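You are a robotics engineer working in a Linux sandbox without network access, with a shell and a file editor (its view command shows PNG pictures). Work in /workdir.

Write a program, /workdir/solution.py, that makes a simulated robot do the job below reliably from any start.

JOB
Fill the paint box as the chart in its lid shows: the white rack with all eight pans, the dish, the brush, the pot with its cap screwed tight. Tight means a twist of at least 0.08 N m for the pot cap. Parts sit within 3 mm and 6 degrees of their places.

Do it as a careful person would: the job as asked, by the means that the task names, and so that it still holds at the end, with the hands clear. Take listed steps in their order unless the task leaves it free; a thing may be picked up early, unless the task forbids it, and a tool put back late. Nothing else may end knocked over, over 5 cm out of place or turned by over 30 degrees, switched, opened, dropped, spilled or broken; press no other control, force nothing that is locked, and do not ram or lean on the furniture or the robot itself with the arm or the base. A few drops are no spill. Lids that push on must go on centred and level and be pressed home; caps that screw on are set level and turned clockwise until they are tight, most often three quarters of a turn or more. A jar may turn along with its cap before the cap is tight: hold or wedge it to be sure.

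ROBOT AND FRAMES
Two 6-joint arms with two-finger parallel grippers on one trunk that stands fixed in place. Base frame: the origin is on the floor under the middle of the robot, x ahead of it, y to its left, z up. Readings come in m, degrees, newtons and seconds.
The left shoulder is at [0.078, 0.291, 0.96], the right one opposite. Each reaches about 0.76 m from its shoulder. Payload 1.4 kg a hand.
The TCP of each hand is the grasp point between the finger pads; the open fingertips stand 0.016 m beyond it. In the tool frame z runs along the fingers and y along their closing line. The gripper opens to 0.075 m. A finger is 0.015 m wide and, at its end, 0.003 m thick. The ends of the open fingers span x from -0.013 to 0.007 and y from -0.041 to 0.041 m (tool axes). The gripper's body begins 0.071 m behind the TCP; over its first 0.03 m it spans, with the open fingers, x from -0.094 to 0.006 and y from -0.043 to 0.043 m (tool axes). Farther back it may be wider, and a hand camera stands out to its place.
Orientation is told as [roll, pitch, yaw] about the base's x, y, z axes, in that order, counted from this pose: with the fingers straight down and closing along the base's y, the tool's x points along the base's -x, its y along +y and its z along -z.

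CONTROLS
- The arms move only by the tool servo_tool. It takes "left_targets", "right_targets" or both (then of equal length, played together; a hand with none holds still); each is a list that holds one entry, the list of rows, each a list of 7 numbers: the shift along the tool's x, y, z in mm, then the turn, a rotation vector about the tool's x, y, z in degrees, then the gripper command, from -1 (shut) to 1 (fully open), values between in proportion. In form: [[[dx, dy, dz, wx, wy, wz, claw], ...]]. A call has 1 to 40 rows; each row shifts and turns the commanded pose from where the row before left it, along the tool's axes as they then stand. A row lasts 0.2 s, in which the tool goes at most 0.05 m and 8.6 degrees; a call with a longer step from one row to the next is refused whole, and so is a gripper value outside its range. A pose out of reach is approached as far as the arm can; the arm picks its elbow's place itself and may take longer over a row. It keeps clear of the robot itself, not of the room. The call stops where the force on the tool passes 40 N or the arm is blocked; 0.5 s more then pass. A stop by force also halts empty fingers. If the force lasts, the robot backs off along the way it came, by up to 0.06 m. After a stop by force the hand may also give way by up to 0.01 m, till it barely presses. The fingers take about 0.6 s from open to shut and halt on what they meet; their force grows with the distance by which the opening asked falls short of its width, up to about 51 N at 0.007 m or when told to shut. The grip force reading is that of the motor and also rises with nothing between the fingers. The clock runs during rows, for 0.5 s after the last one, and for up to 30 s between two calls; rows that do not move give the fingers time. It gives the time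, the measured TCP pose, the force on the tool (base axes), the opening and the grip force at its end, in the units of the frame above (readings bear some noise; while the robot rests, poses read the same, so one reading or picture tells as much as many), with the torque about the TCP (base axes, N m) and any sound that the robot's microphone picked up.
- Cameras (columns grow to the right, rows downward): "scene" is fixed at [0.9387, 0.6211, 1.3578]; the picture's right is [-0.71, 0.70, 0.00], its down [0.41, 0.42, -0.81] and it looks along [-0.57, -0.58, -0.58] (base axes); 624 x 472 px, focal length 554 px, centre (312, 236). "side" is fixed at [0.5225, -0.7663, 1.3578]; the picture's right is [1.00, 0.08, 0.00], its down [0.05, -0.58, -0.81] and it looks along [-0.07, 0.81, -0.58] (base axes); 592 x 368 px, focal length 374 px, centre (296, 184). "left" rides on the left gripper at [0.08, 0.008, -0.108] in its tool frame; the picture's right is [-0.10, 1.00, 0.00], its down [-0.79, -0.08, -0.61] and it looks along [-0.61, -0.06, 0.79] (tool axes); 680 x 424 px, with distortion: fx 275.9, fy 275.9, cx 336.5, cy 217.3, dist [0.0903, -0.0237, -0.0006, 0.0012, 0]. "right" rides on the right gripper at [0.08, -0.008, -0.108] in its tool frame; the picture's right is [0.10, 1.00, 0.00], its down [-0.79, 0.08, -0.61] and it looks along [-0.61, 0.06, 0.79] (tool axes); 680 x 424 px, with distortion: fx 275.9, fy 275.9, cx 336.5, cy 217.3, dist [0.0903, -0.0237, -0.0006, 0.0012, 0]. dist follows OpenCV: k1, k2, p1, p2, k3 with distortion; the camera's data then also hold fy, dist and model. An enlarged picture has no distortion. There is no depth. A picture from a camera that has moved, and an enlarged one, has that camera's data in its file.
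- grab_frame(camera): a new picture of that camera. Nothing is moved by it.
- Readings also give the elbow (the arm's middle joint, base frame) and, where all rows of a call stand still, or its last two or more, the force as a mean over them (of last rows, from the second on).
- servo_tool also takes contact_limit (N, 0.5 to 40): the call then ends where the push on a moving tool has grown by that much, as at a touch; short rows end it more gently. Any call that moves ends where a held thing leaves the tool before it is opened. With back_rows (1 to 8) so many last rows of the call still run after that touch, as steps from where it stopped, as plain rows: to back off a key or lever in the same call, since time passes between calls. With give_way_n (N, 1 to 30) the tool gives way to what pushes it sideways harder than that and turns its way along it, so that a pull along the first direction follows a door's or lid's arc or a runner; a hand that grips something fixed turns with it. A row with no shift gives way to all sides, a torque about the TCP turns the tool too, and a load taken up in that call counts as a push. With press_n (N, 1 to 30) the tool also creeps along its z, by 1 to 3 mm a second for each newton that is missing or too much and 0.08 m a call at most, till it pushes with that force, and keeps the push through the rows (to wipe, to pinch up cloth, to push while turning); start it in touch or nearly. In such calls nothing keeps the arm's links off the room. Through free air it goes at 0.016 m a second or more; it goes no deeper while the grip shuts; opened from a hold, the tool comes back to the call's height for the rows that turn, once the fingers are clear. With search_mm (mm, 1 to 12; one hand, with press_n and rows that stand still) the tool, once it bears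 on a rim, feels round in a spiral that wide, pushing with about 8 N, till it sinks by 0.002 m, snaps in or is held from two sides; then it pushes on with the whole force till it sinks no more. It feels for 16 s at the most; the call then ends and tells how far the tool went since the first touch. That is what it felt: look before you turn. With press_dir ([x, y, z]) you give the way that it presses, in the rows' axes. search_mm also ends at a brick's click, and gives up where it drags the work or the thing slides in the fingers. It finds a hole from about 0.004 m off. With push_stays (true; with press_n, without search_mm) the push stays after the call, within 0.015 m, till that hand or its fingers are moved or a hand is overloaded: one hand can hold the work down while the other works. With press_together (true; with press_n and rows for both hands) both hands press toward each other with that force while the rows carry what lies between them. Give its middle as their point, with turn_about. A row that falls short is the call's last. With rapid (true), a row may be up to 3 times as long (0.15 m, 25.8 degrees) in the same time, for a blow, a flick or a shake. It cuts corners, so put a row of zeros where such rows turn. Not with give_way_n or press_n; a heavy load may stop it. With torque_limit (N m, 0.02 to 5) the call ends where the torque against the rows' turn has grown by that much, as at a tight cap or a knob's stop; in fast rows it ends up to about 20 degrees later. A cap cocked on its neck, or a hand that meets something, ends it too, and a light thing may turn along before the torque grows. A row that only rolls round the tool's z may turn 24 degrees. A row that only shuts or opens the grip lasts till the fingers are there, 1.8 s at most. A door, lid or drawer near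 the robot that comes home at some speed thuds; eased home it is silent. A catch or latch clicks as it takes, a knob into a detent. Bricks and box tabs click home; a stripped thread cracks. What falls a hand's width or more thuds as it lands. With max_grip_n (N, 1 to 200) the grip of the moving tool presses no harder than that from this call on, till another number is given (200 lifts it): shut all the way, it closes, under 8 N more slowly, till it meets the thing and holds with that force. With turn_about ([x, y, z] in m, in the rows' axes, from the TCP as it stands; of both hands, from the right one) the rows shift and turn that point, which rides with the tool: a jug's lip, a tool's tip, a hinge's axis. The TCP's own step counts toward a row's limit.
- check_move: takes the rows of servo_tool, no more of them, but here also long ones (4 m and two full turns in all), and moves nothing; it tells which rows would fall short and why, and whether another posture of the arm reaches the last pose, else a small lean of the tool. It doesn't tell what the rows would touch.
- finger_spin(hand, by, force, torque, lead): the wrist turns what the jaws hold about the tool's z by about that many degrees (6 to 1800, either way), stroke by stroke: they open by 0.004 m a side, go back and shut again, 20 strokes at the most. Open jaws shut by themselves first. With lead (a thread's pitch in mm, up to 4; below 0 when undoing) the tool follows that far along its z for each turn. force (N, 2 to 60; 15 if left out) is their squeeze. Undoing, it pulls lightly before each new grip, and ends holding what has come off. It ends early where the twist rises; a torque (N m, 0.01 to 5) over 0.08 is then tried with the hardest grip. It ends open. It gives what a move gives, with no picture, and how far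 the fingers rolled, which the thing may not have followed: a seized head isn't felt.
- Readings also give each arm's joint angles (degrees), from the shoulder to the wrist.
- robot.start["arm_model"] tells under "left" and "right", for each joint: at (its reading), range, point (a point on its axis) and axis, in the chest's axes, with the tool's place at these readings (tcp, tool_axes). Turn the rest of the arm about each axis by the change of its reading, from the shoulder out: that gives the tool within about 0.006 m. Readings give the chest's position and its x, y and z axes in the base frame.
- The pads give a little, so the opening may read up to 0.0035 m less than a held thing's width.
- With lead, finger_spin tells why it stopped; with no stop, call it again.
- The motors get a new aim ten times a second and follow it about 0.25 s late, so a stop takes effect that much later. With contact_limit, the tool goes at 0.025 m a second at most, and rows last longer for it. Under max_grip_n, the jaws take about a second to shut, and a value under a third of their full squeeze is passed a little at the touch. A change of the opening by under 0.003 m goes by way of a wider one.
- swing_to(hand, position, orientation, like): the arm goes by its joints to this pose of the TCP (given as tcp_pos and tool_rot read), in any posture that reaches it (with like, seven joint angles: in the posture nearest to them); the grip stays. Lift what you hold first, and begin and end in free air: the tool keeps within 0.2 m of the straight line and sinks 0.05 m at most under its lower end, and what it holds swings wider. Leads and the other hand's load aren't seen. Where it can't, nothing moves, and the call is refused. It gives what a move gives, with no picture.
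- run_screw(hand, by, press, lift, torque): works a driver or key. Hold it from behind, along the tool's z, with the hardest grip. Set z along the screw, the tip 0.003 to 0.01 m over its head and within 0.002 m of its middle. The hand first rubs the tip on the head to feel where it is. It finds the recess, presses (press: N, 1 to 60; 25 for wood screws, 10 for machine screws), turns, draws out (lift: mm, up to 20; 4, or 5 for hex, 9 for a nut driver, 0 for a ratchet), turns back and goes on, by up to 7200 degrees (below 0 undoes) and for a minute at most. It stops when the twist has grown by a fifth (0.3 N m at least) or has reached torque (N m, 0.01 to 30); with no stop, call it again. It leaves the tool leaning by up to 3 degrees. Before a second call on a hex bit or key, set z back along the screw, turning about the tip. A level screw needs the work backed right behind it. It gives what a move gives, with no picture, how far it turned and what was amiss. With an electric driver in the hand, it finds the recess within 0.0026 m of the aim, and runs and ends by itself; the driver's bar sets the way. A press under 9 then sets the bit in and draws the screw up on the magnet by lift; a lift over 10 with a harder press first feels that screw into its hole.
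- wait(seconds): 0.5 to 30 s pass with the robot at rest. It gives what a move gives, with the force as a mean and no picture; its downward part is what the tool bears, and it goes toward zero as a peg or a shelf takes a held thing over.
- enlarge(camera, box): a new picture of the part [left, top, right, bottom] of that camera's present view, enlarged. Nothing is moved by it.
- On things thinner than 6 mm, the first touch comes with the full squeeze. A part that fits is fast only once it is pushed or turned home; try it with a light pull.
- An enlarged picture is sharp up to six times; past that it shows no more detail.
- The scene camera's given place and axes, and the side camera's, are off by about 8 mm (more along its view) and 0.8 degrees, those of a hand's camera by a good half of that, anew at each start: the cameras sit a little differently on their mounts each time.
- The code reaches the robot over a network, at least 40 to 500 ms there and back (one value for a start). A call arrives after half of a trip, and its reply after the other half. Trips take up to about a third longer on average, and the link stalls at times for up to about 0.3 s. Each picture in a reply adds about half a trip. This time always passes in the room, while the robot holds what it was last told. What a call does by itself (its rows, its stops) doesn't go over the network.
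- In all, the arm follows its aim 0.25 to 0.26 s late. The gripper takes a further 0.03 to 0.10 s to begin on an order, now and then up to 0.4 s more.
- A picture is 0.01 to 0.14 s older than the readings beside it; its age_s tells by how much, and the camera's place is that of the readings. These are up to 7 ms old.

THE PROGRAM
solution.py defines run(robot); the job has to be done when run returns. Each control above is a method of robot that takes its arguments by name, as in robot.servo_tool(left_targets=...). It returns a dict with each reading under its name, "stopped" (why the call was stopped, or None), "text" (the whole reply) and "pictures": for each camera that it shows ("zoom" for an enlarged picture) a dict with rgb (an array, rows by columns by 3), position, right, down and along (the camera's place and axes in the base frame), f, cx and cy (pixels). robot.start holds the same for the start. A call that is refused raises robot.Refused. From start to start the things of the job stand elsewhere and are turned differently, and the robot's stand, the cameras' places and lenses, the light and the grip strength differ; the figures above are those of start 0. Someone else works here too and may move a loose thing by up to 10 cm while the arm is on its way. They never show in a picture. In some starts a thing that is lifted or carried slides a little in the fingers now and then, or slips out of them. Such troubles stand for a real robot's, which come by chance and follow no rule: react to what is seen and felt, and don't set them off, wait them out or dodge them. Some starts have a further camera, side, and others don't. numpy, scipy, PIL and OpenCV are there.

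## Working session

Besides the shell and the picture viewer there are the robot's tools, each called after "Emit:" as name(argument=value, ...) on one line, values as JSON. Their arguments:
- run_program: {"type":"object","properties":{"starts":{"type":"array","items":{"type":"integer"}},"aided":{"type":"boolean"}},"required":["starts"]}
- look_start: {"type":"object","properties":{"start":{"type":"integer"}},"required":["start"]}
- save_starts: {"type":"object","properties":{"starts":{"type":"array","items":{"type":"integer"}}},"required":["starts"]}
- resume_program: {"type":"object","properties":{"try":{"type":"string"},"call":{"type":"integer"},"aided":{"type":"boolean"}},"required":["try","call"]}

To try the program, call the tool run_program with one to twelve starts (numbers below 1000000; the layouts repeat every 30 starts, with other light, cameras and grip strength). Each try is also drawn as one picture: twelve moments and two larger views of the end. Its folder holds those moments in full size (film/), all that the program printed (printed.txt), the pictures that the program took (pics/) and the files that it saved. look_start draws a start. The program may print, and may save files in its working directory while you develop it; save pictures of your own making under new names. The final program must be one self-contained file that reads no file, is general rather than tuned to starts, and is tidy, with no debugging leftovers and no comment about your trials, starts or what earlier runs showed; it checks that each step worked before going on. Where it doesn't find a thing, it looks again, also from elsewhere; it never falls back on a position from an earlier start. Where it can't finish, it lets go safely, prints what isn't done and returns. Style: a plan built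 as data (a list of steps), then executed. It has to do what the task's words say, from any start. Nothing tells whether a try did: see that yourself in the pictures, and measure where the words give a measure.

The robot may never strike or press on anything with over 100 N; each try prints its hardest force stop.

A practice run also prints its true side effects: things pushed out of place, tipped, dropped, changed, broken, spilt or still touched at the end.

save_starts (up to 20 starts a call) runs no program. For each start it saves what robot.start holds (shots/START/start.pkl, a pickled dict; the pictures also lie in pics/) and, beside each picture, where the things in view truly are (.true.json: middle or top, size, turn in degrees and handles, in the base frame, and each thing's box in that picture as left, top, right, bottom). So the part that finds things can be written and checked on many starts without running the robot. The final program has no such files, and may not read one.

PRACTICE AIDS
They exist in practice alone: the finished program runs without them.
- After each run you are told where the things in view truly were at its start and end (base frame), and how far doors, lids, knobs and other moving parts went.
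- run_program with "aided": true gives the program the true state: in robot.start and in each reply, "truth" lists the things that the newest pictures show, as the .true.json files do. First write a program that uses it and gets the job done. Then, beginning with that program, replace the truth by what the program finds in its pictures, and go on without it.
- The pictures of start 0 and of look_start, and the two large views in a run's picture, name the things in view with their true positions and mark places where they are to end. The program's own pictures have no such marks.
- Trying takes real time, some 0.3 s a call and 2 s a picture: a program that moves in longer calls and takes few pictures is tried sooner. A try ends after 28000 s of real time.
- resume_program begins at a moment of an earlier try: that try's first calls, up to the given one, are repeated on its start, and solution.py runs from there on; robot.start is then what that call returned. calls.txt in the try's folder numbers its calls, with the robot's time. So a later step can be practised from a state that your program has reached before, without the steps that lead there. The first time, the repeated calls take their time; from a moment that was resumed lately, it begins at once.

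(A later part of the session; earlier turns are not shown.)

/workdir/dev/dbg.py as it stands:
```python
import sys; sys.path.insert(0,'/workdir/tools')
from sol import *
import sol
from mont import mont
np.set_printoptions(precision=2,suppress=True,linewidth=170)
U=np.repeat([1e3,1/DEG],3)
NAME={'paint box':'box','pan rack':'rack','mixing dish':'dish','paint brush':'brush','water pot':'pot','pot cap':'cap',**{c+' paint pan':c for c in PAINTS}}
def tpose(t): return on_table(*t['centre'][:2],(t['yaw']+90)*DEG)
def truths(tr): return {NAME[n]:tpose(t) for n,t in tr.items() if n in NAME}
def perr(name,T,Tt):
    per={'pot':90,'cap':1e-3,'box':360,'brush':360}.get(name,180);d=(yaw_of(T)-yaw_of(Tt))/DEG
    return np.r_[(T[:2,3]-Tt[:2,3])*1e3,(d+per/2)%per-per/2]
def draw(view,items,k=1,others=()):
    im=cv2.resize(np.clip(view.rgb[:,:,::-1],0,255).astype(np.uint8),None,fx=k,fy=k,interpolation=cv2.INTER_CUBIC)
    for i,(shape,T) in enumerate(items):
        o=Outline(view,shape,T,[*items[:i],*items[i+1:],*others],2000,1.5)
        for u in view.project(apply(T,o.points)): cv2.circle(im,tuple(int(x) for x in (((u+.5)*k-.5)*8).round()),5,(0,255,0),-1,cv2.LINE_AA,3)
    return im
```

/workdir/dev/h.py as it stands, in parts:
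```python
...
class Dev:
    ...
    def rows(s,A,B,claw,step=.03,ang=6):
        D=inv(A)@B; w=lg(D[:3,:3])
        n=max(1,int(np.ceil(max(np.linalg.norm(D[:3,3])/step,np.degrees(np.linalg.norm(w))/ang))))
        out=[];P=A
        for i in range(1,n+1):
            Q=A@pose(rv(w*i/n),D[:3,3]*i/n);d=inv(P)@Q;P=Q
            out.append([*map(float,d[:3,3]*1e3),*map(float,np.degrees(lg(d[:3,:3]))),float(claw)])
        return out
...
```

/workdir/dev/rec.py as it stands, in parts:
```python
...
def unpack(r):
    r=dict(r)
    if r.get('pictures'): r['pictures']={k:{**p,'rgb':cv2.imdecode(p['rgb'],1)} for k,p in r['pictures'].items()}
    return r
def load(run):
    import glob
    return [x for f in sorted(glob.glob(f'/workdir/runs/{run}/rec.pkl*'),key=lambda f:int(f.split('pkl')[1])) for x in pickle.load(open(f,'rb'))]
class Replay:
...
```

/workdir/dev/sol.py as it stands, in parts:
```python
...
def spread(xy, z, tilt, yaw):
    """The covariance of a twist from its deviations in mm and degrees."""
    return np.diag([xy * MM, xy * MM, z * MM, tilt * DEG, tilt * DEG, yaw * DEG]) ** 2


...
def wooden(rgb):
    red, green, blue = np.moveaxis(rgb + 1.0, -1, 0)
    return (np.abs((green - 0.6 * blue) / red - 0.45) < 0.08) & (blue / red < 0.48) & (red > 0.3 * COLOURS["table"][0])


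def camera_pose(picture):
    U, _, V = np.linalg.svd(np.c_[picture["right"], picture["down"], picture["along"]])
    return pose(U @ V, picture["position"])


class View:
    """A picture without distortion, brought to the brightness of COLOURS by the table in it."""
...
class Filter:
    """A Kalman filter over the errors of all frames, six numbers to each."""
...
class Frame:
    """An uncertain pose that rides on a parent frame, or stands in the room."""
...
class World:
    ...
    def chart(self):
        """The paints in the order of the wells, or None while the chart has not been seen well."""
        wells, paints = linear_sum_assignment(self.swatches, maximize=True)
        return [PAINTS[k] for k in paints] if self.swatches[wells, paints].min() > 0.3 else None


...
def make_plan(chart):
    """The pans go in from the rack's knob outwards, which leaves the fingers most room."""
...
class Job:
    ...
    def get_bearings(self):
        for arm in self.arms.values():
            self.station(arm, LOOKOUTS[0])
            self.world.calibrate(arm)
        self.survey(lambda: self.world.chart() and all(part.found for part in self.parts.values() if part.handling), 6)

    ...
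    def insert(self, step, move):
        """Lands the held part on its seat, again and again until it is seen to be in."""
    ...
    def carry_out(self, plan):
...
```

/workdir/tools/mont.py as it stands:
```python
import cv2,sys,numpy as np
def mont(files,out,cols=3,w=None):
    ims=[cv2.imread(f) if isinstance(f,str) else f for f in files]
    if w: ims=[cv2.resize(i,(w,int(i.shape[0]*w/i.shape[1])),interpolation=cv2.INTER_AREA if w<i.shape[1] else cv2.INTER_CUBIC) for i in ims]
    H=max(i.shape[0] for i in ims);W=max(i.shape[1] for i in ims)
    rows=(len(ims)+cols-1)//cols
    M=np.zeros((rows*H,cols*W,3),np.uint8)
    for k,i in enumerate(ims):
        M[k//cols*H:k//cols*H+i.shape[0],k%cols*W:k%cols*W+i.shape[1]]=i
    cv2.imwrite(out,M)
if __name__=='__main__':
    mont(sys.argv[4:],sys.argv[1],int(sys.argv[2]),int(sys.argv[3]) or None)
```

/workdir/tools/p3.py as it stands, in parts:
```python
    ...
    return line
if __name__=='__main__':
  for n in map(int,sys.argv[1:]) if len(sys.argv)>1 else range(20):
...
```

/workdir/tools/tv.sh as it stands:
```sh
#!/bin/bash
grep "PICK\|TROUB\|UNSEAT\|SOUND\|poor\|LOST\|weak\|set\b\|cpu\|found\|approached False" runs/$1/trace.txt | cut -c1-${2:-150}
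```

```bash
cd /workdir && tools/tv.sh 018_start0 | tail -n +14; echo; tools/tv.sh 018_start7 | tail -n +14
```

```text
[8 6]    found orange [443.   4.] err [5.8 5.9 1.6] z 0.768 tilt 0
[8 6]    found cap [ 504. -357.] err [ 9.8 11.4 -0. ] z 0.766 tilt 0
[22 50] PICK pink left w 19 lean 24 cost 4.2 4.5  q [47. 59. 61. 42. 99. 25.]
[52 113] PICK purple left w 19 lean 16 cost 1.4 2.7  q [-12.  34. 106.  39.  74. -69.]
[54 121]    weak brush q0.32 c0.63 s0.32 err [ 8.1  2.2 -0.4] z 0.766 tilt 15
[77 168] PICK red left w 19 lean 24 cost 2.1 2.2  q [ 17.  49.  79.  54.  65. -84.]
[102 220] PICK blue left w 19 lean 16 cost 1.4 2.5  q [  4.  45.  87.  37.  86. -11.]
[128 268] PICK orange left w 19 lean 24 cost 1.9 2.3  q [ 39.  49.  80.  37. 105.  41.]
[151 314] PICK green left w 19 lean 16 cost 1.3 2.6  q [ 30.  40.  95.  33.  85. -13.]
[176 362] PICK yellow left w 19 lean 24 cost 1.9 2.4  q [ -6.  45.  88.  38. 110.  56.]
[199 408] PICK black left w 19 lean 16 cost 1.5 3.2  q [ 16.  32. 109.  38. 105.  74.]
[220 454] PICK rack left w 10.6 lean 46 cost 3.6 4.7  q [ -2.  41. 103.  -6.  86.  -3.]
[250 515] PICK dish right w 46 lean 24 cost 2.2 2.2  q [  8.  56.  66.  50. 112.  69.]
[253 529]    weak dish q0.49 c1.00 s1.00 err [ 9.7  1.2 -0.2] z 0.768 tilt 0
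[276 573] PICK brush right w 11.5 lean 0 cost 1.2 1.7  q [  9.  35. 107.  37.  89. -74.]
[301 626] PICK box right w 6.7 lean 16 cost 1.8 1.7 spot q [17. 58. 62. 44. 93. 12.]
[310 650]  set down at [531.66  17.57] 5
[317 667]  set [527.93  26.52] err [6.9 2.5 0. ] z 0.773 tilt 0
[317 667] PICK pot right w 29 lean 46 cost 5.8 4.8  q [  9.  71.  43.  21.  74. -16.]
[340 723] PICK cap right w 37 lean 8 cost 1.5 1.3 spot q [-11.  47.  84.  47.  97.  78.]
[350 761]  set down at [420.  -0.] 75
[359 783]  set [419.27   1.83] err [7.3 1.8 0. ] z 0.766 tilt 0
[359 783] PICK cap left w 37 lean 16 cost 1.5 2.8  q [39. 48. 81. 38. 87. -6.]
[494 1052] PICK box right w 6.7 lean 16 cost 1.7 3.2 spot q [24. 54. 68. 42. 95. 19.]
[502 1073]  set down at [551.02 -11.93] 4
[509 1089]  set [546.57  -6.92] err [ 8.6  1.1 -0.2] z 0.773 tilt 0
[512 1102]  UNSEATED black shown q0.55 c1.00 s0.76  true [-1.4  0.8  0.2] yaw -181 tilt 0
[515 1118] PICK box right w 6.7 lean 16 cost 3.2 1.6 spot q [19. 56. 65. 43. 93. 14.]
[522 1135]  set down at [531.17   8.54] 5
[529 1150]  set [537.25   3.2 ] err [7.3 3.2 0.3] z 0.773 tilt 0
[529 1150] PICK black right w 30 lean 46 cost 4.0 4.5  q [ 16.  69.  40.  60.  58. -71.]
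[558 1212] TROUBLE the black or the rack is not where it should be
[559 1215]  set down at [420. -90.] 45
[569 1244]  set [420.58 -89.58] err [ 9.6 -0.6  2.3] z 0.768 tilt 0
[571 1247] PICK black right w 19 lean 24 cost 1.7 3.3  q [ 30.  31. 114.  11.  84. -12.]
[582 1275] TROUBLE the black or the rack is not where it should be
[583 1279]  set down at [420. -90.] 45
[592 1297]  set [421.68 -89.8 ] err [7.7 2.2 0.4] z 0.768 tilt 0
[594 1301] PICK black right w 30 lean -10 cost 1.4 3.6  q [21. 48. 85. 51. 80. 66.]
[619 1350] PICK box right w 6.7 lean 16 cost 1.6 1.7 spot q [21. 54. 69. 41. 94. 18.]
[626 1368]  set down at [554.17 -18.56] 3
[633 1384]  set [548.11 -14.21] err [8.1 0.8 0.1] z 0.773 tilt 0
[641 1421] cpu 138

[9 14]    found cap [ 466. -136.] err [ 3.3  2.8 -0. ] z 0.766 tilt 0
[11 22]    found black [574. 155.] err [1.7 1.3 0.3] z 0.768 tilt 0
[25 62] PICK pink left w 19 lean 30 cost 2.6 3.5  q [ 26.  58.  64.  52.  61. -75.]
[49 118] PICK purple left w 19 lean 30 cost 2.4 3.7  q [ 11.  48.  82.  42. 119.  72.]
[73 166] PICK red left w 19 lean 30 cost 2.8 2.7  q [  0.  61.  58.  63. 121.  88.]
[101 223] PICK blue left w 19 lean 30 cost 2.1 3.4  q [ 10.  32. 114.   7.  79. -20.]
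[124 269] PICK orange left w 19 lean 30 cost 2.2 2.7  q [24. 41. 98. 12. 89. -2.]
[148 315] PICK green left w 19 lean 46 cost 6.2 5.4  q [  6.  72.  43.  27. 117.  30.]
[171 355] PICK yellow left w 19 lean 30 cost 2.5 2.7  q [  4.  55.  70.  40.  65. -55.]
[203 415] PICK black left w 30 lean 16 cost 2.3 1.4 spot q [16. 66. 46. 53. 90. -0.]
[210 432]  set down at [465. 120.] -90
[219 449]  set [466.27 120.6 ] err [6.3 0.6 0.3] z 0.768 tilt 0
[219 449] PICK black left w 19 lean 36 cost 2.8 4.7  q [ 15.  42.  96.  32.  56. -71.]
[246 504] PICK pot right w 40 lean 16 cost 1.7 1.6 spot q [31. 55. 67. 44. 94. 10.]
[257 537]  set down at [ 555. -240.] -90
[266 554]  set [ 553.77 -239.78] err [7.8 3.2 0.9] z 0.774 tilt 0
[266 554] PICK rack left w 10.6 lean 30 cost 3.2 2.7 spot q [ 6. 62. 54. 35. 97. 11.]
[278 584]  set down at [495.  30.] -15
[287 601]  set [495.43  31.62] err [ 6.4  1.6 -0. ] z 0.774 tilt 0
[287 601] PICK rack right w 10.6 lean 50 cost 6.3 5.1  q [ 48.  53.  78.  22. 134.  51.]
[311 654] PICK dish right w 46 lean 36 cost 2.8 3.3  q [  7.  50.  83.  15. 104.  18.]
[336 700] PICK pot right w 29 lean 16 cost 2.9 2.5 spot q [  6.  58.  59.  60.  77. -68.]
[345 727]  set down at [495. -90.] -45
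[354 746]  set [494.65 -90.41] err [ 6.6  2.6 -0. ] z 0.774 tilt 0
[354 746] PICK brush right w 11.5 lean 8 cost 3.4 2.5  q [ 13.  55.  70.  56.  84. -79.]
[378 792] PICK pot left w 40 lean 36 cost 4.4 3.6  q [42. 56. 71. 18. 88. -3.]
[402 847] TROUBLE the left arm was stopped: stopped in row 6 (left hand): the held thing left the tool; the commanded pose is now the measured one
[404 850] PICK cap left w 37 lean 42 cost 3.8 5.6  q [ 41.  65.  57.  29.  59. -41.]
[632 1285] cpu 104
```

```bash
cd /workdir && cat tools/r1.py; awk -F'[][ ]' '$2>=292 && $2<=314' runs/018_start9/trace.txt | cut -c1-170; python tools/r1.py 018_start9 303 314 right "water pot" | cut -c1-260
```

```text
import sys; sys.path.insert(0,'/workdir/dev')
from rec import *
run=sys.argv[1];a,b=int(sys.argv[2]),int(sys.argv[3]);hand=sys.argv[4];names=sys.argv[5:]
L=load(run)
for i in range(a,min(b+1,len(L))):
    n,k,r=L[i]
    tr={t['name']:t for t in r.get('truth',[])}
    s=' | '.join('%s %s y%s t%s'%(x[:9],tr[y]['centre'],tr[y]['yaw'],tr[y]['tilt']) for x in names for y in tr if y==x)
    rows=k.get(hand+'_targets',[[]])[0]
    print(i,n,len(rows),{a:b for a,b in k.items() if 'targ' not in a and a!='box'},r.get('clock'),r.get(hand+'_tcp_pos'),'F',r.get(hand+'_wrist_force'),'T',r.get(hand+'_torque'),'w',r.get(hand+'_width'),r.get('heard',''),s) if 'clock' in r else print(i,n,s)
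[292 560]    surprise 0.4
[292 560]  SEAT brush shown q0.86 c1.00 s0.97 [ 0.3 -0.   0.   0.2  0.1  0.1] true [0.5 0.5 0.5] yaw 180 tilt 10
[292 560] PICK pot right w 40 lean 8 cost 1.0 1.7  q [ 22.  31. 110.  29.  91.  12.]
[294 570]  approached True err [-8.9 -1.3 -0.4] z 0.774 tilt 0
[300 581]  held w 39.5 in hand [-0.4  -0.    0.47 -0.02 -0.21 -0.  ]
[303 586]   sight [-0.6 -1.2 32.2 -0.1 -0.2  0.1] q [0.51, 0.67] true [-0.4 -1.  31.9] yaw 0 tilt 0
[305 590]   sight [-0.5 -0.4 13.3 -0.1  0.1 -0.1] q [0.51, 0.59] true [-0.4 -1.  13.9] yaw 0 tilt 1
[308 596]   press moved [ 0.1 -0.2  0.1 -0.1  0.   0.1] F [2.1, 2.7, 7.4]
[309 596]   sight [ 0.1 -0.3 -0.1 -0.1 -0.6 -0.3] q [0.56, 0.62] true [ 0.5  0.  -0.1] yaw 0 tilt 0
[309 596]    surprise 0.5
[312 600] TROUBLE the right arm was stopped: stopped in row 3 (right hand): the held thing left the tool; the commanded pose is now the measured one
[314 602] TROUBLE no way to bring the cap to its place
[314 602] TROUBLE no way to bring the cap to its place
[314 602] TROUBLE no way to bring the cap to its place
303 enlarge water pot [0.488, -0.048, 0.814] y-93.0 t0
304 servo_tool 8 {} 589.9 [0.4841, -0.04, 0.8108] F [-4.5, -1.6, -0.5] T [0.02, -0.05, 0.02] w 0.0395  water pot [0.488, -0.048, 0.796] y-93.0 t1
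305 enlarge water pot [0.488, -0.048, 0.796] y-93.0 t1
306 servo_tool 10 {} 593.0 [0.4848, -0.0392, 0.7977] F [4.1, 2.4, 1.2] T [-0.03, 0.03, 0.0] w 0.0395  water pot [0.489, -0.047, 0.782] y-93.0 t0
307 servo_tool 5 {} 594.5 [0.4845, -0.0406, 0.7955] F [2.1, 2.7, 7.4] T [0.05, -0.12, -0.01] w 0.0395  water pot [0.489, -0.047, 0.782] y-93.0 t0
308 servo_tool 3 {} 595.7 [0.4852, -0.0399, 0.7978] F [5.7, 3.4, 2.2] T [0.01, -0.04, 0.0] w 0.0395  water pot [0.489, -0.047, 0.782] y-93.0 t0
309 enlarge water pot [0.489, -0.047, 0.782] y-93.0 t0
310 servo_tool 3 {} 597.9 [0.4834, -0.04, 0.7957] F [2.4, 2.0, 0.7] T [-0.01, 0.07, 0.05] w 0.0463  water pot [0.489, -0.048, 0.782] y-93.0 t0
311 servo_tool 10 {} 599.1 [0.4814, -0.0393, 0.8025] F [3.1, 2.0, 0.3] T [-0.02, 0.03, 0.01] w 0.0422  water pot [0.489, -0.048, 0.782] y-93.0 t0
312 swing_to 0 {'hand': 'right', 'position': [0.4814, -0.0393, 0.8025], 'orientation': [1.6, -8.7, -4.3]} 599.8 [0.4808, -0.0395, 0.8019] F [-0.8, 0.0, 0.7] T [-0.04, 0.02, 0.05] w 0.0422  water pot [0.489, -0.048, 0.782] y-93.0 t0
313 servo_tool 10 {} 602.4 [0.4812, -0.0402, 0.8372] F [-2.8, -2.2, -0.6] T [0.02, -0.02, 0.03] w 0.0422  water pot [0.489, -0.048, 0.782] y-93.0 t0
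314 grab_frame water pot [0.489, -0.048, 0.782] y-93.0 t0
```

```bash
cd /workdir && awk -F'[][ ]' '$2>=378 && $2<=405' runs/018_start7/trace.txt | cut -c1-170; python tools/r1.py 018_start7 396 404 left "water pot" | cut -c1-260
```

```text
[378 792]    surprise 0.4
[378 792]  SEAT brush shown q0.85 c1.00 s0.72 [-0.2  0.2  0.1 -0.1 -0.   0.2] true [-0.6  0.7  0.5] yaw 0 tilt 45
[378 792] PICK pot left w 40 lean 36 cost 4.4 3.6  q [42. 56. 71. 18. 88. -3.]
[381 808]  approached True err [7.  2.7 0.3] z 0.774 tilt 0
[388 822]  held w 38.9 in hand [-0.55 -0.   -0.54 -0.13 -0.2   0.  ]
[391 825]   sight [ 0.1  3.2 32.1  0.9  0.5  1. ] q [0.56, 0.79] true [ 2.3  2.7 30.9] yaw 271 tilt 1
[394 832]   sight [-0.1 -0.4 14.7  0.   0.1 -0. ] q [0.57, 0.81] true [ 1.6 -0.4 13.9] yaw 270 tilt 0
[396 838]   glide err [-0.   0.1 -8.2 -0.   0.1  0.1]
[398 841]   press moved [-1.   0.2 -7.6  0.1  0.5  0. ] F [-4.5, 2.9, 4.4]
[399 841]   sight [-0.5  0.1  0.8  0.3 -0.1 -0.1] q [0.6, 0.74] true [ 0.6 -0.5 -0.1] yaw 270 tilt 0
[399 841]    surprise 1.1
[402 847] TROUBLE the left arm was stopped: stopped in row 6 (left hand): the held thing left the tool; the commanded pose is now the measured one
[404 850] PICK cap left w 37 lean 42 cost 3.8 5.6  q [ 41.  65.  57.  29.  59. -41.]
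396 servo_tool 9 {} 838.2 [0.6043, 0.0319, 0.8013] F [5.3, -3.4, 3.0] T [-0.07, 0.1, -0.09] w 0.0389  water pot [0.611, 0.031, 0.789] y175.0 t0
397 servo_tool 5 {} 839.9 [0.6019, 0.0327, 0.7923] F [-4.5, 2.9, 4.4] T [-0.09, -0.17, 0.0] w 0.0389  water pot [0.61, 0.032, 0.782] y175.0 t0
398 servo_tool 3 {} 841.3 [0.6034, 0.0322, 0.7938] F [-4.8, 2.7, 1.5] T [-0.08, -0.1, -0.01] w 0.0389  water pot [0.61, 0.031, 0.782] y175.0 t0
399 enlarge water pot [0.61, 0.031, 0.782] y175.0 t0
400 servo_tool 3 {} 844.3 [0.6018, 0.033, 0.7914] F [-3.8, 2.2, 0.3] T [-0.02, -0.04, 0.02] w 0.0462  water pot [0.61, 0.031, 0.782] y175.0 t0
401 servo_tool 9 {} 846.1 [0.6029, 0.0325, 0.8186] F [8.7, -4.6, -0.3] T [0.07, 0.07, 0.03] w 0.0449  water pot [0.608, 0.031, 0.782] y175.0 t0
402 swing_to 0 {'hand': 'left', 'position': [0.6029, 0.0325, 0.8186], 'orientation': [-0.2, -34.7, -5.7]} 847.1 [0.6015, 0.0322, 0.8174] F [1.5, -1.0, -0.5] T [0.01, 0.04, -0.04] w 0.0434  water pot [0.608, 0.031, 0.782] y175.0 t0
403 servo_tool 10 {} 850.0 [0.6008, 0.0325, 0.8504] F [5.8, -3.1, 0.5] T [-0.01, 0.1, 0.01] w 0.0434  water pot [0.608, 0.031, 0.782] y175.0 t0
404 grab_frame water pot [0.608, 0.031, 0.782] y175.0 t0
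```

```bash
cd /workdir && cat > tools/r5.py <<'E'
import sys,glob,os; sys.path.insert(0,'/workdir/dev')
from rec import *
for d in sorted(glob.glob('/workdir/runs/'+sys.argv[1])):
    L=load(os.path.basename(d));last={'left':(1,None),'right':(1,None)};clock=0;out=[]
    for i,(n,k,r) in enumerate(L):
        if n!='servo_tool': continue
        hand='left' if 'left_targets' in k else 'right';rows=k[hand+'_targets'][0];c=rows[-1][6]
        if last[hand][0]==-1 and c>-1:
            p=last[hand][1];out.append('%d:%.1f>%.1f=%.1f(%.1fs,dz%.1f)'%(i,p[hand+'_width']*1e3,(c+1)*37.5,r[hand+'_width']*1e3,r['clock']-clock,(r[hand+'_tcp_pos'][2]-p[hand+'_tcp_pos'][2])*1e3))
        last[hand]=(c,r);clock=r['clock']
    print(d[-12:],' '.join(out[:int(sys.argv[2])]))
E
python tools/r5.py '018*' 15
```

```text
s/018_start0 50:17.9>22.0=22.1(2.8s,dz-0.4) 75:18.1>22.0=22.2(2.9s,dz-0.3) 100:18.1>22.0=21.5(2.2s,dz-0.9) 126:18.1>22.0=21.8(2.6s,dz0.3) 149:17.9>22.0=21.9(2.3s,dz-0.2) 174:18.2>22.0=22.0(2.2s,dz0.1) 197:18.2>22.0=21.8(2.3s,dz-2.1) 218:17.8>22.0=22.1(2.1s,dz0.7) 248:10.9>13.6=13.6(3.1s,dz-1.2) 274:45.0>49.0=49.1(2.7s,dz-0.7) 299:10.8>14.5=14.4(2.3s,dz0.0) 315:6.5>12.7=12.5(1.4s,dz0.1) 338:27.3>32.0=32.2(2.9s,dz-0.3) 357:35.8>45.4=45.9(1.6s,dz-0.1) 396:36.0>48.2=48.9(1.8s,dz0.1)
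/018_start16 40:29.3>33.0=33.5(2.6s,dz0.2) 64:29.7>33.0=33.3(3.1s,dz0.2) 87:18.3>22.0=22.1(2.6s,dz-0.8) 108:18.3>22.0=22.2(3.3s,dz-0.8) 128:17.9>22.0=21.4(3.2s,dz-0.4) 152:18.3>22.0=22.4(2.5s,dz-0.1) 173:29.0>33.0=32.6(3.0s,dz0.2) 195:18.2>22.0=22.1(2.4s,dz0.0) 224:11.2>13.6=13.9(3.4s,dz-4.1) 254:35.3>39.0=38.9(3.1s,dz-0.4) 276:10.8>14.5=14.9(2.5s,dz0.0) 303:39.2>43.0=42.6(2.8s,dz-0.2)
s/018_start7 47:17.8>22.0=21.6(2.6s,dz0.2) 71:18.0>22.0=22.1(2.2s,dz-0.5) 99:17.9>22.0=22.0(2.5s,dz-0.5) 122:17.9>22.0=22.1(2.9s,dz-1.7) 146:17.8>22.0=21.5(2.8s,dz-0.3) 169:17.8>22.0=22.0(2.9s,dz0.5) 201:18.0>22.0=21.7(2.7s,dz-0.9) 217:28.9>37.2=37.1(2.4s,dz0.1) 244:17.9>22.0=21.6(2.5s,dz0.3) 264:39.3>48.4=48.0(1.3s,dz-0.1) 285:10.9>16.6=16.7(1.3s,dz-0.2) 309:11.1>13.6=13.8(2.6s,dz-1.5) 334:45.3>49.0=49.5(2.5s,dz-0.6) 352:27.1>35.0=35.4(1.3s,dz0.0) 376:10.7>14.5=14.8(2.1s,dz0.2)
s/018_start9 47:29.4>33.0=33.2(1.6s,dz-1.3) 68:29.4>33.0=32.9(2.7s,dz0.2) 88:29.3>33.0=33.3(1.6s,dz-0.3) 112:18.2>22.0=22.3(1.7s,dz-0.2) 136:17.9>22.0=22.2(1.7s,dz-0.9) 159:18.3>22.0=21.8(2.2s,dz-0.3) 185:18.2>22.0=22.6(2.1s,dz-1.5) 207:18.1>22.0=21.8(2.0s,dz1.3) 224:11.2>16.6=16.9(1.2s,dz-0.3) 247:23.2>26.3=26.3(1.7s,dz-1.5) 267:45.4>49.0=49.2(2.5s,dz0.1) 290:10.9>14.5=14.9(1.7s,dz-0.1) 310:39.5>43.0=46.3(2.2s,dz-2.1) 331:6.7>12.7=12.8(1.3s,dz0.0) 363:36.0>48.2=47.8(1.3s,dz0.0)
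```

```bash
cd /workdir && cat tools/r3.py; python tools/r3.py '018*' | grep -v slide | cut -c1-200 | head -40; cat tools/p7.py
```

```text
"""scan runs: jumps of parts while no hand is near; slides in hand"""
import sys,glob,os; sys.path.insert(0,'/workdir/dev')
from rec import *
from dbg import *
for run in sorted(x for p in sys.argv[1:] for x in glob.glob('/workdir/runs/'+p)):
    run=os.path.basename(run);L=load(run);last={};out=[];tcp={};inh={}
    for i,(n,k,r) in enumerate(L):
        prev=dict(tcp)
        for h in SIDE:
            if h+'_tcp_pos' in r: tcp[h]=(reported_pose(r,h),r[h+'_width'])
        for t in r.get('truth',[]):
            nm=NAME.get(t['name'],t['name']);c=np.array(t['centre'])
            near=[h for h in tcp if np.linalg.norm(tcp[h][0][:3,3]-c)<.06]
            if nm in last and not near and np.linalg.norm(c-last[nm][1])>.008 and not last[nm][2] and not(nm in PAINTS and c[2]>.77 and last[nm][1][2]>.77):
                out.append('%d(%d) %s jump %s->%s t%s'%(i,last[nm][0],nm,last[nm][1],c,t.get('tilt')))
            if near and c[2]>.79 and nm in HANDLING and 'clock' in r and tcp[near[0]][1]<.047 and tcp[near[0]][1]==prev[near[0]][1] or 0:
                p=apply(inverse(tcp[near[0]][0]),c)
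                if nm in inh and inh[nm][0]>i-4 and np.linalg.norm(p-inh[nm][1])>.005 and np.linalg.norm(p)<.035 and nm!='cap': out.append('%d %s slide %s'%(i,nm,((p-inh[nm][1])*1e3).round(1)))
                inh[nm]=(i,p)
            last[nm]=(i,c,bool(near))
        if r.get('heard'): out.append('%d heard %s'%(i,r['heard']))
        if r.get('stopped'): out.append('%d STOP %s'%(i,r['stopped'][:70]))
    print(run,len(L),*out[:14],sep='\n   ')
018_start0
   642
   311(310) box jump [ 0.55 -0.03  0.77]->[ 0.54 -0.01  0.77] t0
   311(310) rack jump [ 0.59 -0.03  0.78]->[ 0.58 -0.01  0.78] t0
   311(310) dish jump [ 0.55 -0.06  0.78]->[ 0.54 -0.04  0.78] t0
   311(310) brush jump [ 0.51 -0.06  0.78]->[ 0.49 -0.04  0.78] t45
   311(310) paint box lid jump [ 0.66 -0.02  0.84]->[ 0.66 -0.01  0.84] tNone
   312(311) box jump [ 0.54 -0.01  0.77]->[0.54 0.   0.77] t0
   312(311) rack jump [ 0.58 -0.01  0.78]->[0.58 0.   0.78] t0
   312(311) dish jump [ 0.54 -0.04  0.78]->[ 0.53 -0.03  0.78] t0
018_start16
   326
   280(279) pot jump [0.38 0.06 0.77]->[0.37 0.   0.77] t0
018_start7
   633
   401 STOP stopped in row 6 (left hand): the held thing left the tool; the comman
018_start9
   490
   311 STOP stopped in row 3 (right hand): the held thing left the tool; the comma
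   327(326) box jump [ 0.51 -0.13  0.77]->[ 0.47 -0.08  0.77] t0
   327(326) rack jump [ 0.54 -0.14  0.78]->[ 0.51 -0.07  0.78] t0
   327(326) dish jump [ 0.5  -0.16  0.78]->[ 0.47 -0.11  0.78] t0
   327(326) pot jump [ 0.49 -0.05  0.78]->[ 0.43 -0.    0.78] t0
   327(326) brush jump [ 0.46 -0.16  0.78]->[ 0.43 -0.12  0.78] t15
import sys; sys.path.insert(0,'/workdir/dev'); sys.path.insert(0,'/workdir/tools')
from p3 import *
for n,name in [(0,'pot'),(9,'cap'),(16,'cap')]:
    job,tr=setup(n);t0=time.time();print(n,simulate(job,['pot','cap']),'%.0fs'%(time.time()-t0))
```

View /workdir/runs/018_start16/film.png

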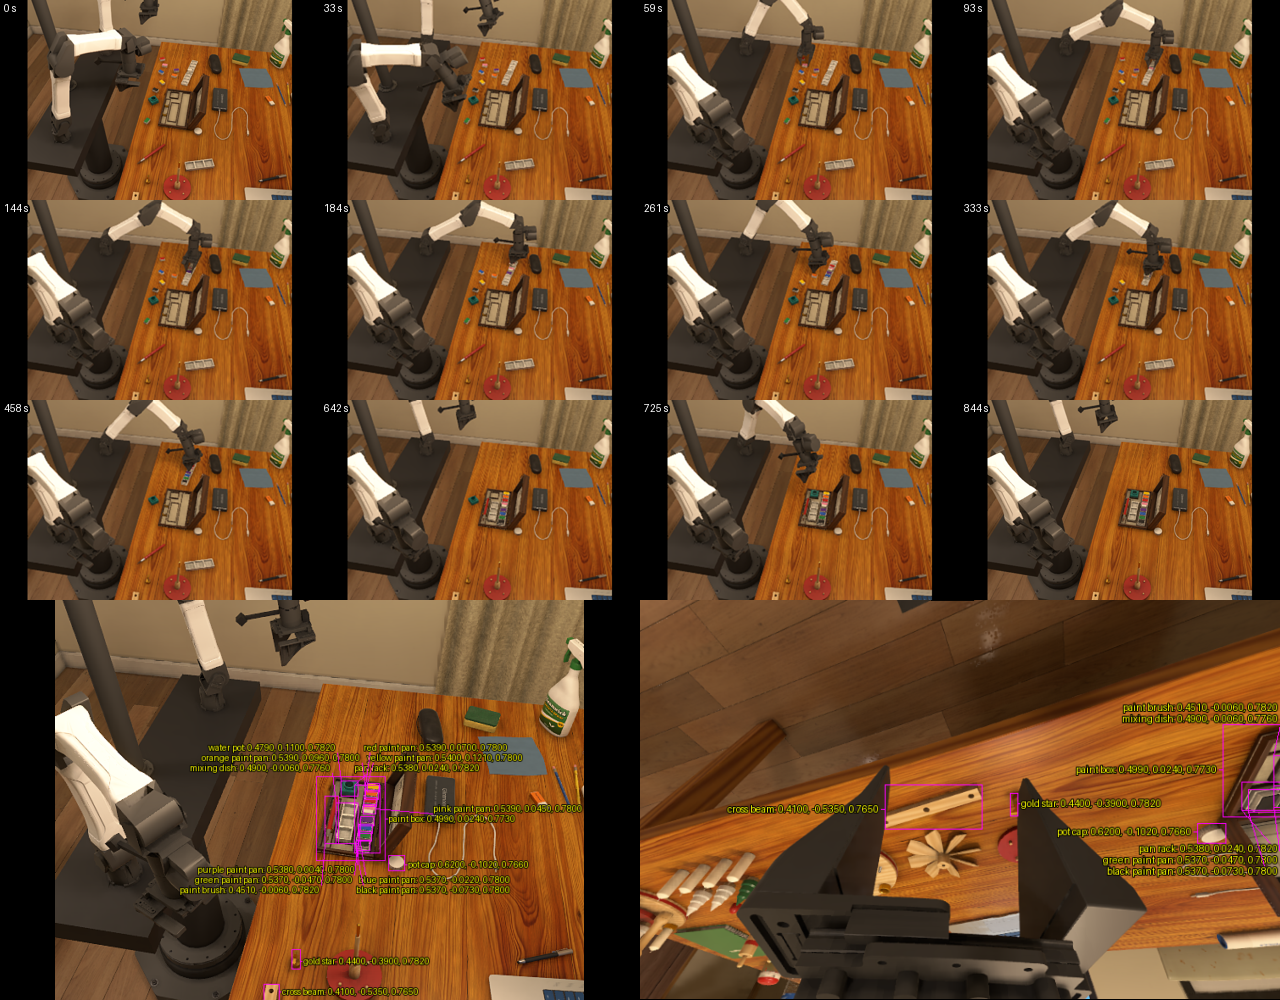

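```bash
cd /workdir && cat > dev/rp.py <<'E'
"""replay a run up to a call, pickle the job"""
import sys,os; sys.path.insert(0,'/workdir/dev')
from dbg import *
from rec import *
class Halt(BaseException): pass
class Dummy:
    Refused=Replay.Refused
def replay(run,call):
    R=Replay(run);box={}
    o=sol.choose_move
    def cm(*a):
        if R.i>=call: raise Halt()
        return o(*a)
    sol.choose_move=cm
    job=Job(R);sol.ATTEMPTS=3
    try:
        job.get_bearings();plan=make_plan(job.world.chart());job.carry_out(plan)
    except Halt: pass
    sol.choose_move=o
    freeze(job,plan,R.start,R.truth,f'/workdir/runs/{run}/job{R.i}.pkl')
def freeze(job,plan,start,truth,f):
    d=Dummy();d.start=start;d.truth=truth;keep=job.world.robot;job.world.robot=d
    for a in job.arms.values(): a.robot=d
    pickle.dump((job,plan),open(f,'wb'))
    job.world.robot=keep
    for a in job.arms.values(): a.robot=keep
def thaw(f):
    import __main__;__main__.Dummy=Dummy
    return pickle.load(open('/workdir/runs/'+f,'rb'))
if __name__=='__main__': replay(sys.argv[1],int(sys.argv[2]))
E
head -30 dev/dbg.py; time python dev/rp.py 018_start16 304; ls runs/018_start16
```

```text
import sys; sys.path.insert(0,'/workdir/tools')
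from sol import *
import sol
from mont import mont
np.set_printoptions(precision=2,suppress=True,linewidth=170)
U=np.repeat([1e3,1/DEG],3)
NAME={'paint box':'box','pan rack':'rack','mixing dish':'dish','paint brush':'brush','water pot':'pot','pot cap':'cap',**{c+' paint pan':c for c in PAINTS}}
def tpose(t): return on_table(*t['centre'][:2],(t['yaw']+90)*DEG)
def truths(tr): return {NAME[n]:tpose(t) for n,t in tr.items() if n in NAME}
def perr(name,T,Tt):
    per={'pot':90,'cap':1e-3,'box':360,'brush':360}.get(name,180);d=(yaw_of(T)-yaw_of(Tt))/DEG
    return np.r_[(T[:2,3]-Tt[:2,3])*1e3,(d+per/2)%per-per/2]
def draw(view,items,k=1,others=()):
    im=cv2.resize(np.clip(view.rgb[:,:,::-1],0,255).astype(np.uint8),None,fx=k,fy=k,interpolation=cv2.INTER_CUBIC)
    for i,(shape,T) in enumerate(items):
        o=Outline(view,shape,T,[*items[:i],*items[i+1:],*others],2000,1.5)
        for u in view.project(apply(T,o.points)): cv2.circle(im,tuple(int(x) for x in (((u+.5)*k-.5)*8).round()),5,(0,255,0),-1,cv2.LINE_AA,3)
    return im
calls.txt
dbg
film
film.png
job305.pkl
pics
printed.txt
rec.pkl0
rec.pkl1
solution.py
table.png
trace.txt
real	1m5.979s
user	1m40.902s
sys	0m0.443s
```

View /workdir/runs/018_start16/table.png

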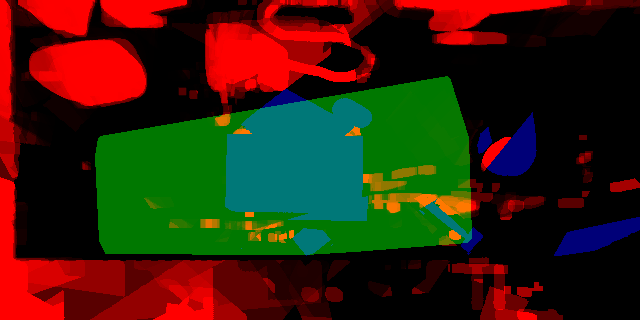

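```bash
cd /workdir && cat src/c_vision.py
```

```text
# ---------------------------------------------------------------- finding and measuring shapes in a picture

SHEEN = np.array([18, 16, 14])
CELL = 0.002
TABLE_CELLS = np.stack(np.meshgrid(np.arange(0.22, 0.86, CELL), np.arange(-0.66, 0.62, CELL), [TABLE], indexing="ij"), -1)[:, :, 0]
# A fit: the pose, how well edges and colours agree with it, the share in view, and what it tells the filter.
Fit = namedtuple("Fit", "pose quality colours shown information pull floor")
NO_FIT = Fit(None, 0.0, 0.0, 0.0, None, None, None)


def mismatch(rgb, colour):
    """The squared distance of colours from a material's, which shade may darken and sheen may lighten."""
    colour = np.asarray(colour, np.float32)
    cov = 0.17 ** 2 * np.outer(colour, colour) + np.outer(SHEEN, SHEEN) + 55 * np.eye(3)
    return (((rgb - colour) @ np.linalg.cholesky(np.linalg.inv(cov)).astype(np.float32)) ** 2).sum(-1)


def likeness(rgb, colour):
    """The chance that colours are a material's, rather than the table's or something else's."""
    own, table = (np.exp(-0.5 * mismatch(rgb, c)) for c in (colour, COLOURS["table"]))
    return own / (own + table + 0.003)


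def wooden(rgb):
    red, green, blue = np.moveaxis(rgb + 1.0, -1, 0)
    return (np.abs((green - 0.6 * blue) / red - 0.45) < 0.08) & (blue / red < 0.48) & (red > 0.3 * COLOURS["table"][0])


def camera_pose(picture):
    U, _, V = np.linalg.svd(np.c_[picture["right"], picture["down"], picture["along"]])
    return pose(U @ V, picture["position"])


class View:
    """A picture without distortion, brought to the brightness of COLOURS by the table in it."""

    def __init__(self, picture, name, camera, exposure):
        rgb, self.f, self.name, self.camera, self.T = picture["rgb"], float(picture["f"]), name, camera, camera.pose
        self.centre, self.size = np.array([picture["cx"], picture["cy"]]) - 0.5, np.array(rgb.shape[1::-1])
        if "dist" in picture:
            rgb = self.straighten(rgb, picture.get("fy", self.f), np.array(picture["dist"], float))
        red, green, blue = rgb[::4, ::4].reshape(-1, 3).T + 1.0
        table = (np.abs(green / red - 0.54) < 0.1) & (blue / red < 0.28)
        if exposure is None or table.mean() > 0.15:
            exposure = np.median(red[table]) / COLOURS["table"][0] if table.any() else 1.0
        self.exposure, self.rgb, self.blurred = exposure, rgb.astype(np.float32) / np.float32(exposure), {}

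    def straighten(self, rgb, fy, distortion):
        lens = np.array([[self.f, 0, self.centre[0]], [0, fy, self.centre[1]], [0, 0, 1]])
        border = np.array([[[0, 0]], [[0, self.centre[1]]], [[self.centre[0], 0]]], float)
        rays = cv2.undistortPoints(border, lens, distortion)
        self.f = (np.linalg.norm(border - self.centre, axis=2) / np.linalg.norm(rays, axis=2)).max()
        ideal = np.array([[self.f, 0, self.centre[0]], [0, self.f, self.centre[1]], [0, 0, 1]])
        maps = cv2.initUndistortRectifyMap(lens, distortion, None, ideal, rgb.shape[1::-1], cv2.CV_32FC1)
        return cv2.remap(rgb, *maps, cv2.INTER_CUBIC, borderMode=cv2.BORDER_REPLICATE)

    @property
    def eye(self):
        return self.T[:3, 3]

    def project(self, points):
        local = (points - self.eye) @ self.T[:3, :3]
        return self.f * local[..., :2] / np.maximum(local[..., 2:], 1e-3) + self.centre

    def rays(self, pixels):
        rays = np.c_[(pixels - self.centre) / self.f, np.ones(len(pixels))] @ self.T[:3, :3].T
        return rays / np.linalg.norm(rays, axis=1)[:, None]

    def inside(self, pixels):
        return ((pixels > 3) & (pixels < self.size - 4)).all(-1)

    def sample(self, pixels, blur=0.7):
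        """The colours at a two-dimensional array of pixels."""
        blur = round(blur, 1)
        if blur not in self.blurred:
            self.blurred[blur] = cv2.GaussianBlur(self.rgb, (0, 0), blur)
        pixels = np.clip(pixels, -9, 4000).astype(np.float32)
        return cv2.remap(self.blurred[blur], pixels[..., 0], pixels[..., 1], cv2.INTER_LINEAR, borderMode=cv2.BORDER_REPLICATE)

    def beside(self, items):
        """A mask of the pixels that the items leave free."""
        mask = np.ones(self.size[::-1], np.float32)
        for shape, T in items:
            points = apply(T, shape.points)
            points = points[(points - self.eye) @ self.T[:3, 2] > 0.01]
            if len(points):
                cv2.fillConvexPoly(mask, cv2.convexHull(self.project(points).round().astype(np.int32)), 0)
        return mask

    def from_above(self, image, height=0.0):
        """An image laid out on the table's cells."""
        pixels = np.clip(self.project(TABLE_CELLS + height * UP), -9, 4000).astype(np.float32)
        return cv2.remap(image, pixels[..., 0], pixels[..., 1], cv2.INTER_LINEAR)

    def trace(self, items, pixels):
        """What each pixel should show: depth, which item, the surface's normal and its colour."""
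        rays, count = self.rays(pixels), len(pixels)
        depth, item = np.full(count, 8.0), np.full(count, -1)
        normal, colour = np.tile(UP, (count, 1)), np.tile(np.array(COLOURS["table"], float), (count, 1))
        for k, (shape, T) in enumerate(items):
            middle = apply(T, shape.middle) - self.eye
            near = np.flatnonzero(middle @ middle - (rays @ middle) ** 2 < shape.radius ** 2)
            if len(near):
                far, face = shape.cast(apply(inverse(T), self.eye), rays[near] @ T[:3, :3])
                hit = far < depth[near]
                near, face = near[hit], face[hit]
                depth[near], item[near] = far[hit], k
                normal[near], colour[near] = shape.planes[face, :3] @ T[:3, :3].T, shape.colours[face]
        light = np.clip(normal[:, 2:], 0, 1)
        return depth, item, normal, colour * (light + (1 - light) * np.array([0.66, 0.57, 0.52]))


class Outline:
    """The edges of a shape that a view should show, with the step in colour expected across each."""

    def __init__(self, view, shape, T, others, most, gap):
        self.view, items = view, [(shape, T), *others]
        points = apply(T, shape.points)
        pixels, distance = view.project(points), np.linalg.norm(points - view.eye, axis=1)
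        along = view.project(points + shape.tangents @ T[:3, :3].T * 1e-4) - pixels
        length = np.linalg.norm(along, axis=1)
        chosen = np.flatnonzero(view.inside(pixels) & (length * distance / view.f > 0.25e-4))
        chosen = np.random.default_rng(0).permutation(chosen)[:most]
        pixels, distance = pixels[chosen], distance[chosen]
        across = along[chosen, ::-1] * [-1, 1] / length[chosen, None]

        def both_sides(gap):
            return [a.reshape(2, len(pixels), *a.shape[1:])
                    for a in view.trace(items, np.vstack([pixels - gap * across, pixels + gap * across]))]

        depth, item, normal, colour = both_sides(0.15)
        slack = 4e-4 + distance / view.f
        seen = ((np.abs(depth - distance) < slack) & (item == 0)).any(0) & (depth.min(0) > distance - slack)
        seen &= (np.abs(colour[0] - colour[1]).max(1) > 25) | ((normal[0] * normal[1]).sum(1) < 0.8)
        chosen, pixels, across = chosen[seen], pixels[seen], across[seen]
        a, b = both_sides(gap)[3]
        noise = 0.05 * (a[:, :, None] * a[:, None] + b[:, :, None] * b[:, None]) + 150 * np.eye(3)
        axis = np.linalg.solve(noise, (b - a)[:, :, None])[:, :, 0]
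        power = (axis * (b - a)).sum(1)
        strong = power > 0.6
        self.points, self.across = shape.points[chosen[strong]], across[strong]
        self.axis, self.weight = axis[strong] / power[strong, None], np.clip(power[strong] / 6, 0.15, 1)

    def scores(self, poses, blur, most=170):
        """How well the edges show for each of many poses."""
        points = self.points[:most] @ poses[:, :3, :3].transpose(0, 2, 1) + poses[:, None, :3, 3]
        pixels, across = self.view.project(points), self.across[:most] * (1 + 1.2 * blur)
        step = self.view.sample(pixels + across, blur) - self.view.sample(pixels - across, blur)
        step = np.clip(np.einsum("pnc,nc->pn", step, self.axis[:most]), -0.15, 0.5) * self.view.inside(pixels)
        return 2 * step @ self.weight[:most] / self.weight[:most].sum()

    def match(self, T, reach):
        """The nearest strong edge in the picture across each point, and its strength."""
        pixels, span = self.view.project(apply(T, self.points)), np.arange(-reach - 3, reach + 4)
        profile = (self.view.sample(pixels[:, None] + span[:, None] * self.across[:, None]) * self.axis[:, None]).sum(2)
        slope, span = 0.7 * (profile[:, 3:-1] - profile[:, 1:-3]) + 0.3 * (profile[:, 4:] - profile[:, :-4]), span[3:-3]
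        before, at, after = slope[:, :-2], slope[:, 1:-1], slope[:, 2:]
        peak = (at >= before) & (at > after)
        best = (peak * (np.clip(at, 0, 0.5) + 0.1 * at) * np.exp(-0.5 * (span / (0.7 * reach)) ** 2)).argmax(1)
        before, at, after, peak = (a[np.arange(len(best)), best] for a in (before, at, after, peak))
        found = span[best] + np.clip(0.5 * (before - after) / np.minimum(before - 2 * at + after, -1e-6), -0.5, 0.5)
        return pixels + found[:, None] * self.across, np.clip(at / 0.3 - 0.2, 0, 1) * peak * self.view.inside(pixels)

    def misfit(self, T, found):
        return ((found - self.view.project(apply(T, self.points))) * self.across).sum(1)

    def slopes(self, T, directions):
        """How far each point moves along its direction in the picture for a twist of the shape."""
        view, points = self.view, apply(T, self.points)
        local = (points - view.eye) @ view.T[:3, :3]
        way = np.c_[directions, -(directions * local[:, :2]).sum(1) / local[:, 2]] * view.f / local[:, 2:] @ view.T[:3, :3].T
        return np.c_[way, np.cross(points - T[:3, 3], way)]


def search(view, shape, T, doubt, others):
    """The pose within the doubt at which the edges show best, from a coarse grid to a fine one."""
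    prior, root, limit = T, np.linalg.cholesky(doubt), np.inf
    while True:
        outline = Outline(view, shape, T, others, 900, 2.5)
        if len(outline.points) < 12:
            return T
        J = np.vstack([outline.slopes(T, a) for a in (outline.across, outline.across[:, ::-1] * [-1, 1])]) @ root
        power, modes = np.linalg.eigh(J.T @ J / len(outline.points))
        size = np.sqrt(np.maximum(power, 1e-9))
        span, step = np.minimum(3 * size, limit), 2.0
        while np.prod(2 * np.round(span / step) + 1) > 3000:
            step *= 1.1
        grid = np.stack(np.meshgrid(*[np.arange(-n, n + 1) for n in np.round(span / step)]), -1).reshape(-1, 6)
        twists = (grid * step / size) @ (root @ modes).T
        poses = np.tile(T, (len(twists), 1, 1))
        poses[:, :3, :3] = Rotation.from_rotvec(twists[:, 3:]).as_matrix() @ T[:3, :3]
        poses[:, :3, 3] += twists[:, :3]
        surprise = (np.linalg.solve(root, (twists + offset(T, prior)).T) ** 2).sum(0)
        T = poses[(outline.scores(poses, max(0.7, 0.4 * step)) - 0.005 * surprise).argmax()]
        if step < 3.5:
            return T
        limit = min(1.2 * step, 0.6 * limit)


def surface_check(view, shape, T, others):
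    """The share of a shape that is in view, and the share of its upward faces that have their colour."""
    pixels = view.project(apply(T, shape.faces))
    alone = view.trace([(shape, T)], pixels)[1] == 0
    _, item, normal, colour = view.trace([(shape, T), *others], pixels)
    shown = (item == 0) & view.inside(pixels)
    share, upward = shown.sum() / max(alone.sum(), 1), shown & (normal[:, 2] > 0.6)
    if upward.sum() < 5:
        return share, 1.0
    seen, colour = view.sample(pixels[None, upward])[0], colour[upward].round()
    return share, sum(likeness(seen[(colour == c).all(1)], c).sum() for c in np.unique(colour, axis=0)) / len(seen)


def fit_floor(view, points, origin):
    """The doubt that no number of edge points takes away, as the shapes are not exact."""
    middle = points.mean(0)
    ray, size = middle - view.eye, np.linalg.norm(points.std(0))
    across = 0.08 * MM + 0.25 * np.linalg.norm(ray) / view.f
    floor = np.diag(np.repeat([across, across / size], 3) ** 2)
    floor[:3, :3] += np.outer(ray, ray) * (1.3 * across / size) ** 2
    return lever(origin - middle) @ floor @ lever(origin - middle).T


def measure(view, shape, prior, doubt, others):
    """Fits a shape that is expected at a pose, within a doubt, to the edges in a view."""
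    T, expectation = search(view, shape, prior, doubt, others), np.linalg.inv(doubt)
    for reach in (6, 4, 3, 2):
        if reach in (6, 3):
            outline = Outline(view, shape, T, others, 2000, 1.5)
            if len(outline.points) < 12:
                return NO_FIT
        found, strength = outline.match(T, reach)
        for share in (0.6, 0.45, 0.3, 0.25):
            misfit, J = outline.misfit(T, found), outline.slopes(T, outline.across)
            weight = outline.weight * strength / (1 + (misfit / max(0.8, reach * share)) ** 2) ** 2
            weight *= 2 * min(1, 40 / max(weight.sum(), 1e-9))
            information = J.T @ (J * weight[:, None])
            T = nudge(T, np.linalg.solve(information + expectation, J.T @ (weight * misfit) - expectation @ offset(T, prior)))
    edges = np.average(strength * np.exp(-0.5 * (outline.misfit(T, found) / 1.3) ** 2), weights=outline.weight)
    shown, colours = surface_check(view, shape, T, others)
    floor = fit_floor(view, apply(T, outline.points), T[:3, 3])
    return Fit(T, edges, min(1, 0.25 + colours), shown, information, (information + expectation) @ offset(T, prior), floor)


def spot(view, colours, patch, yaws, others):
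    """The few places and headings where a patch of some colours shows best on the table, beside other things."""
    hx, hy, height = np.array(patch) * MM
    rgb = cv2.GaussianBlur(view.rgb, (0, 0), 0.7)
    mask = view.from_above(np.max([likeness(rgb, COLOURS[colour]) for colour in colours], axis=0) * view.beside(others), height)
    n = int(np.hypot(hx, hy) / CELL) + 6
    x, y = np.mgrid[-n:n + 1, -n:n + 1] * CELL
    responses = []
    for yaw in yaws:
        outside = np.maximum(np.abs(x * np.cos(yaw) + y * np.sin(yaw)) - hx, np.abs(y * np.cos(yaw) - x * np.sin(yaw)) - hy)
        core, ring = outside <= 0, (outside > 0.004) & (outside < 0.01)
        responses.append(cv2.filter2D(mask, -1, (core / core.sum() - 0.8 * ring / ring.sum()).astype(np.float32),
                                      borderType=cv2.BORDER_CONSTANT))
    best, places = np.max(responses, axis=0), []
    while len(places) < 3 and best.max() > 0.15:
        i, j = np.unravel_index(best.argmax(), best.shape)
        places.append(on_table(*TABLE_CELLS[i, j, :2], yaws[np.argmax([r[i, j] for r in responses])]))
        best[np.linalg.norm(TABLE_CELLS - TABLE_CELLS[i, j], axis=2) < 0.025] = 0
    return places
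```

```bash
cd /workdir && cat > tools/w1.py <<'E'
import sys; sys.path.insert(0,'/workdir/dev')
from dbg import *
from rec import *
L=load(sys.argv[1]);ims=[]
idx=[i for i,(n,k,r) in enumerate(L) if n=='grab_frame' and i>=int(sys.argv[2])][:4]
for i in idx:
    n,k,r=L[i];p=list(unpack(r)['pictures'].values())[0];v=View(p,k['camera'],Frame(Filter(),camera_pose(p),spread(1,1,1,1)),None)
    m=~wooden(cv2.GaussianBlur(v.rgb,(0,0),.8));a=np.clip(v.rgb[:,:,::-1],0,255).astype(np.uint8).copy();b=a.copy();b[m]=(255,0,0)
    ims.append(np.hstack([a,b]))
print(idx);cv2.imwrite('/tmp/a.png',np.vstack(ims[:3]))
E
python tools/w1.py 018_start16 255
```

```text
[256, 258, 266, 278]
```

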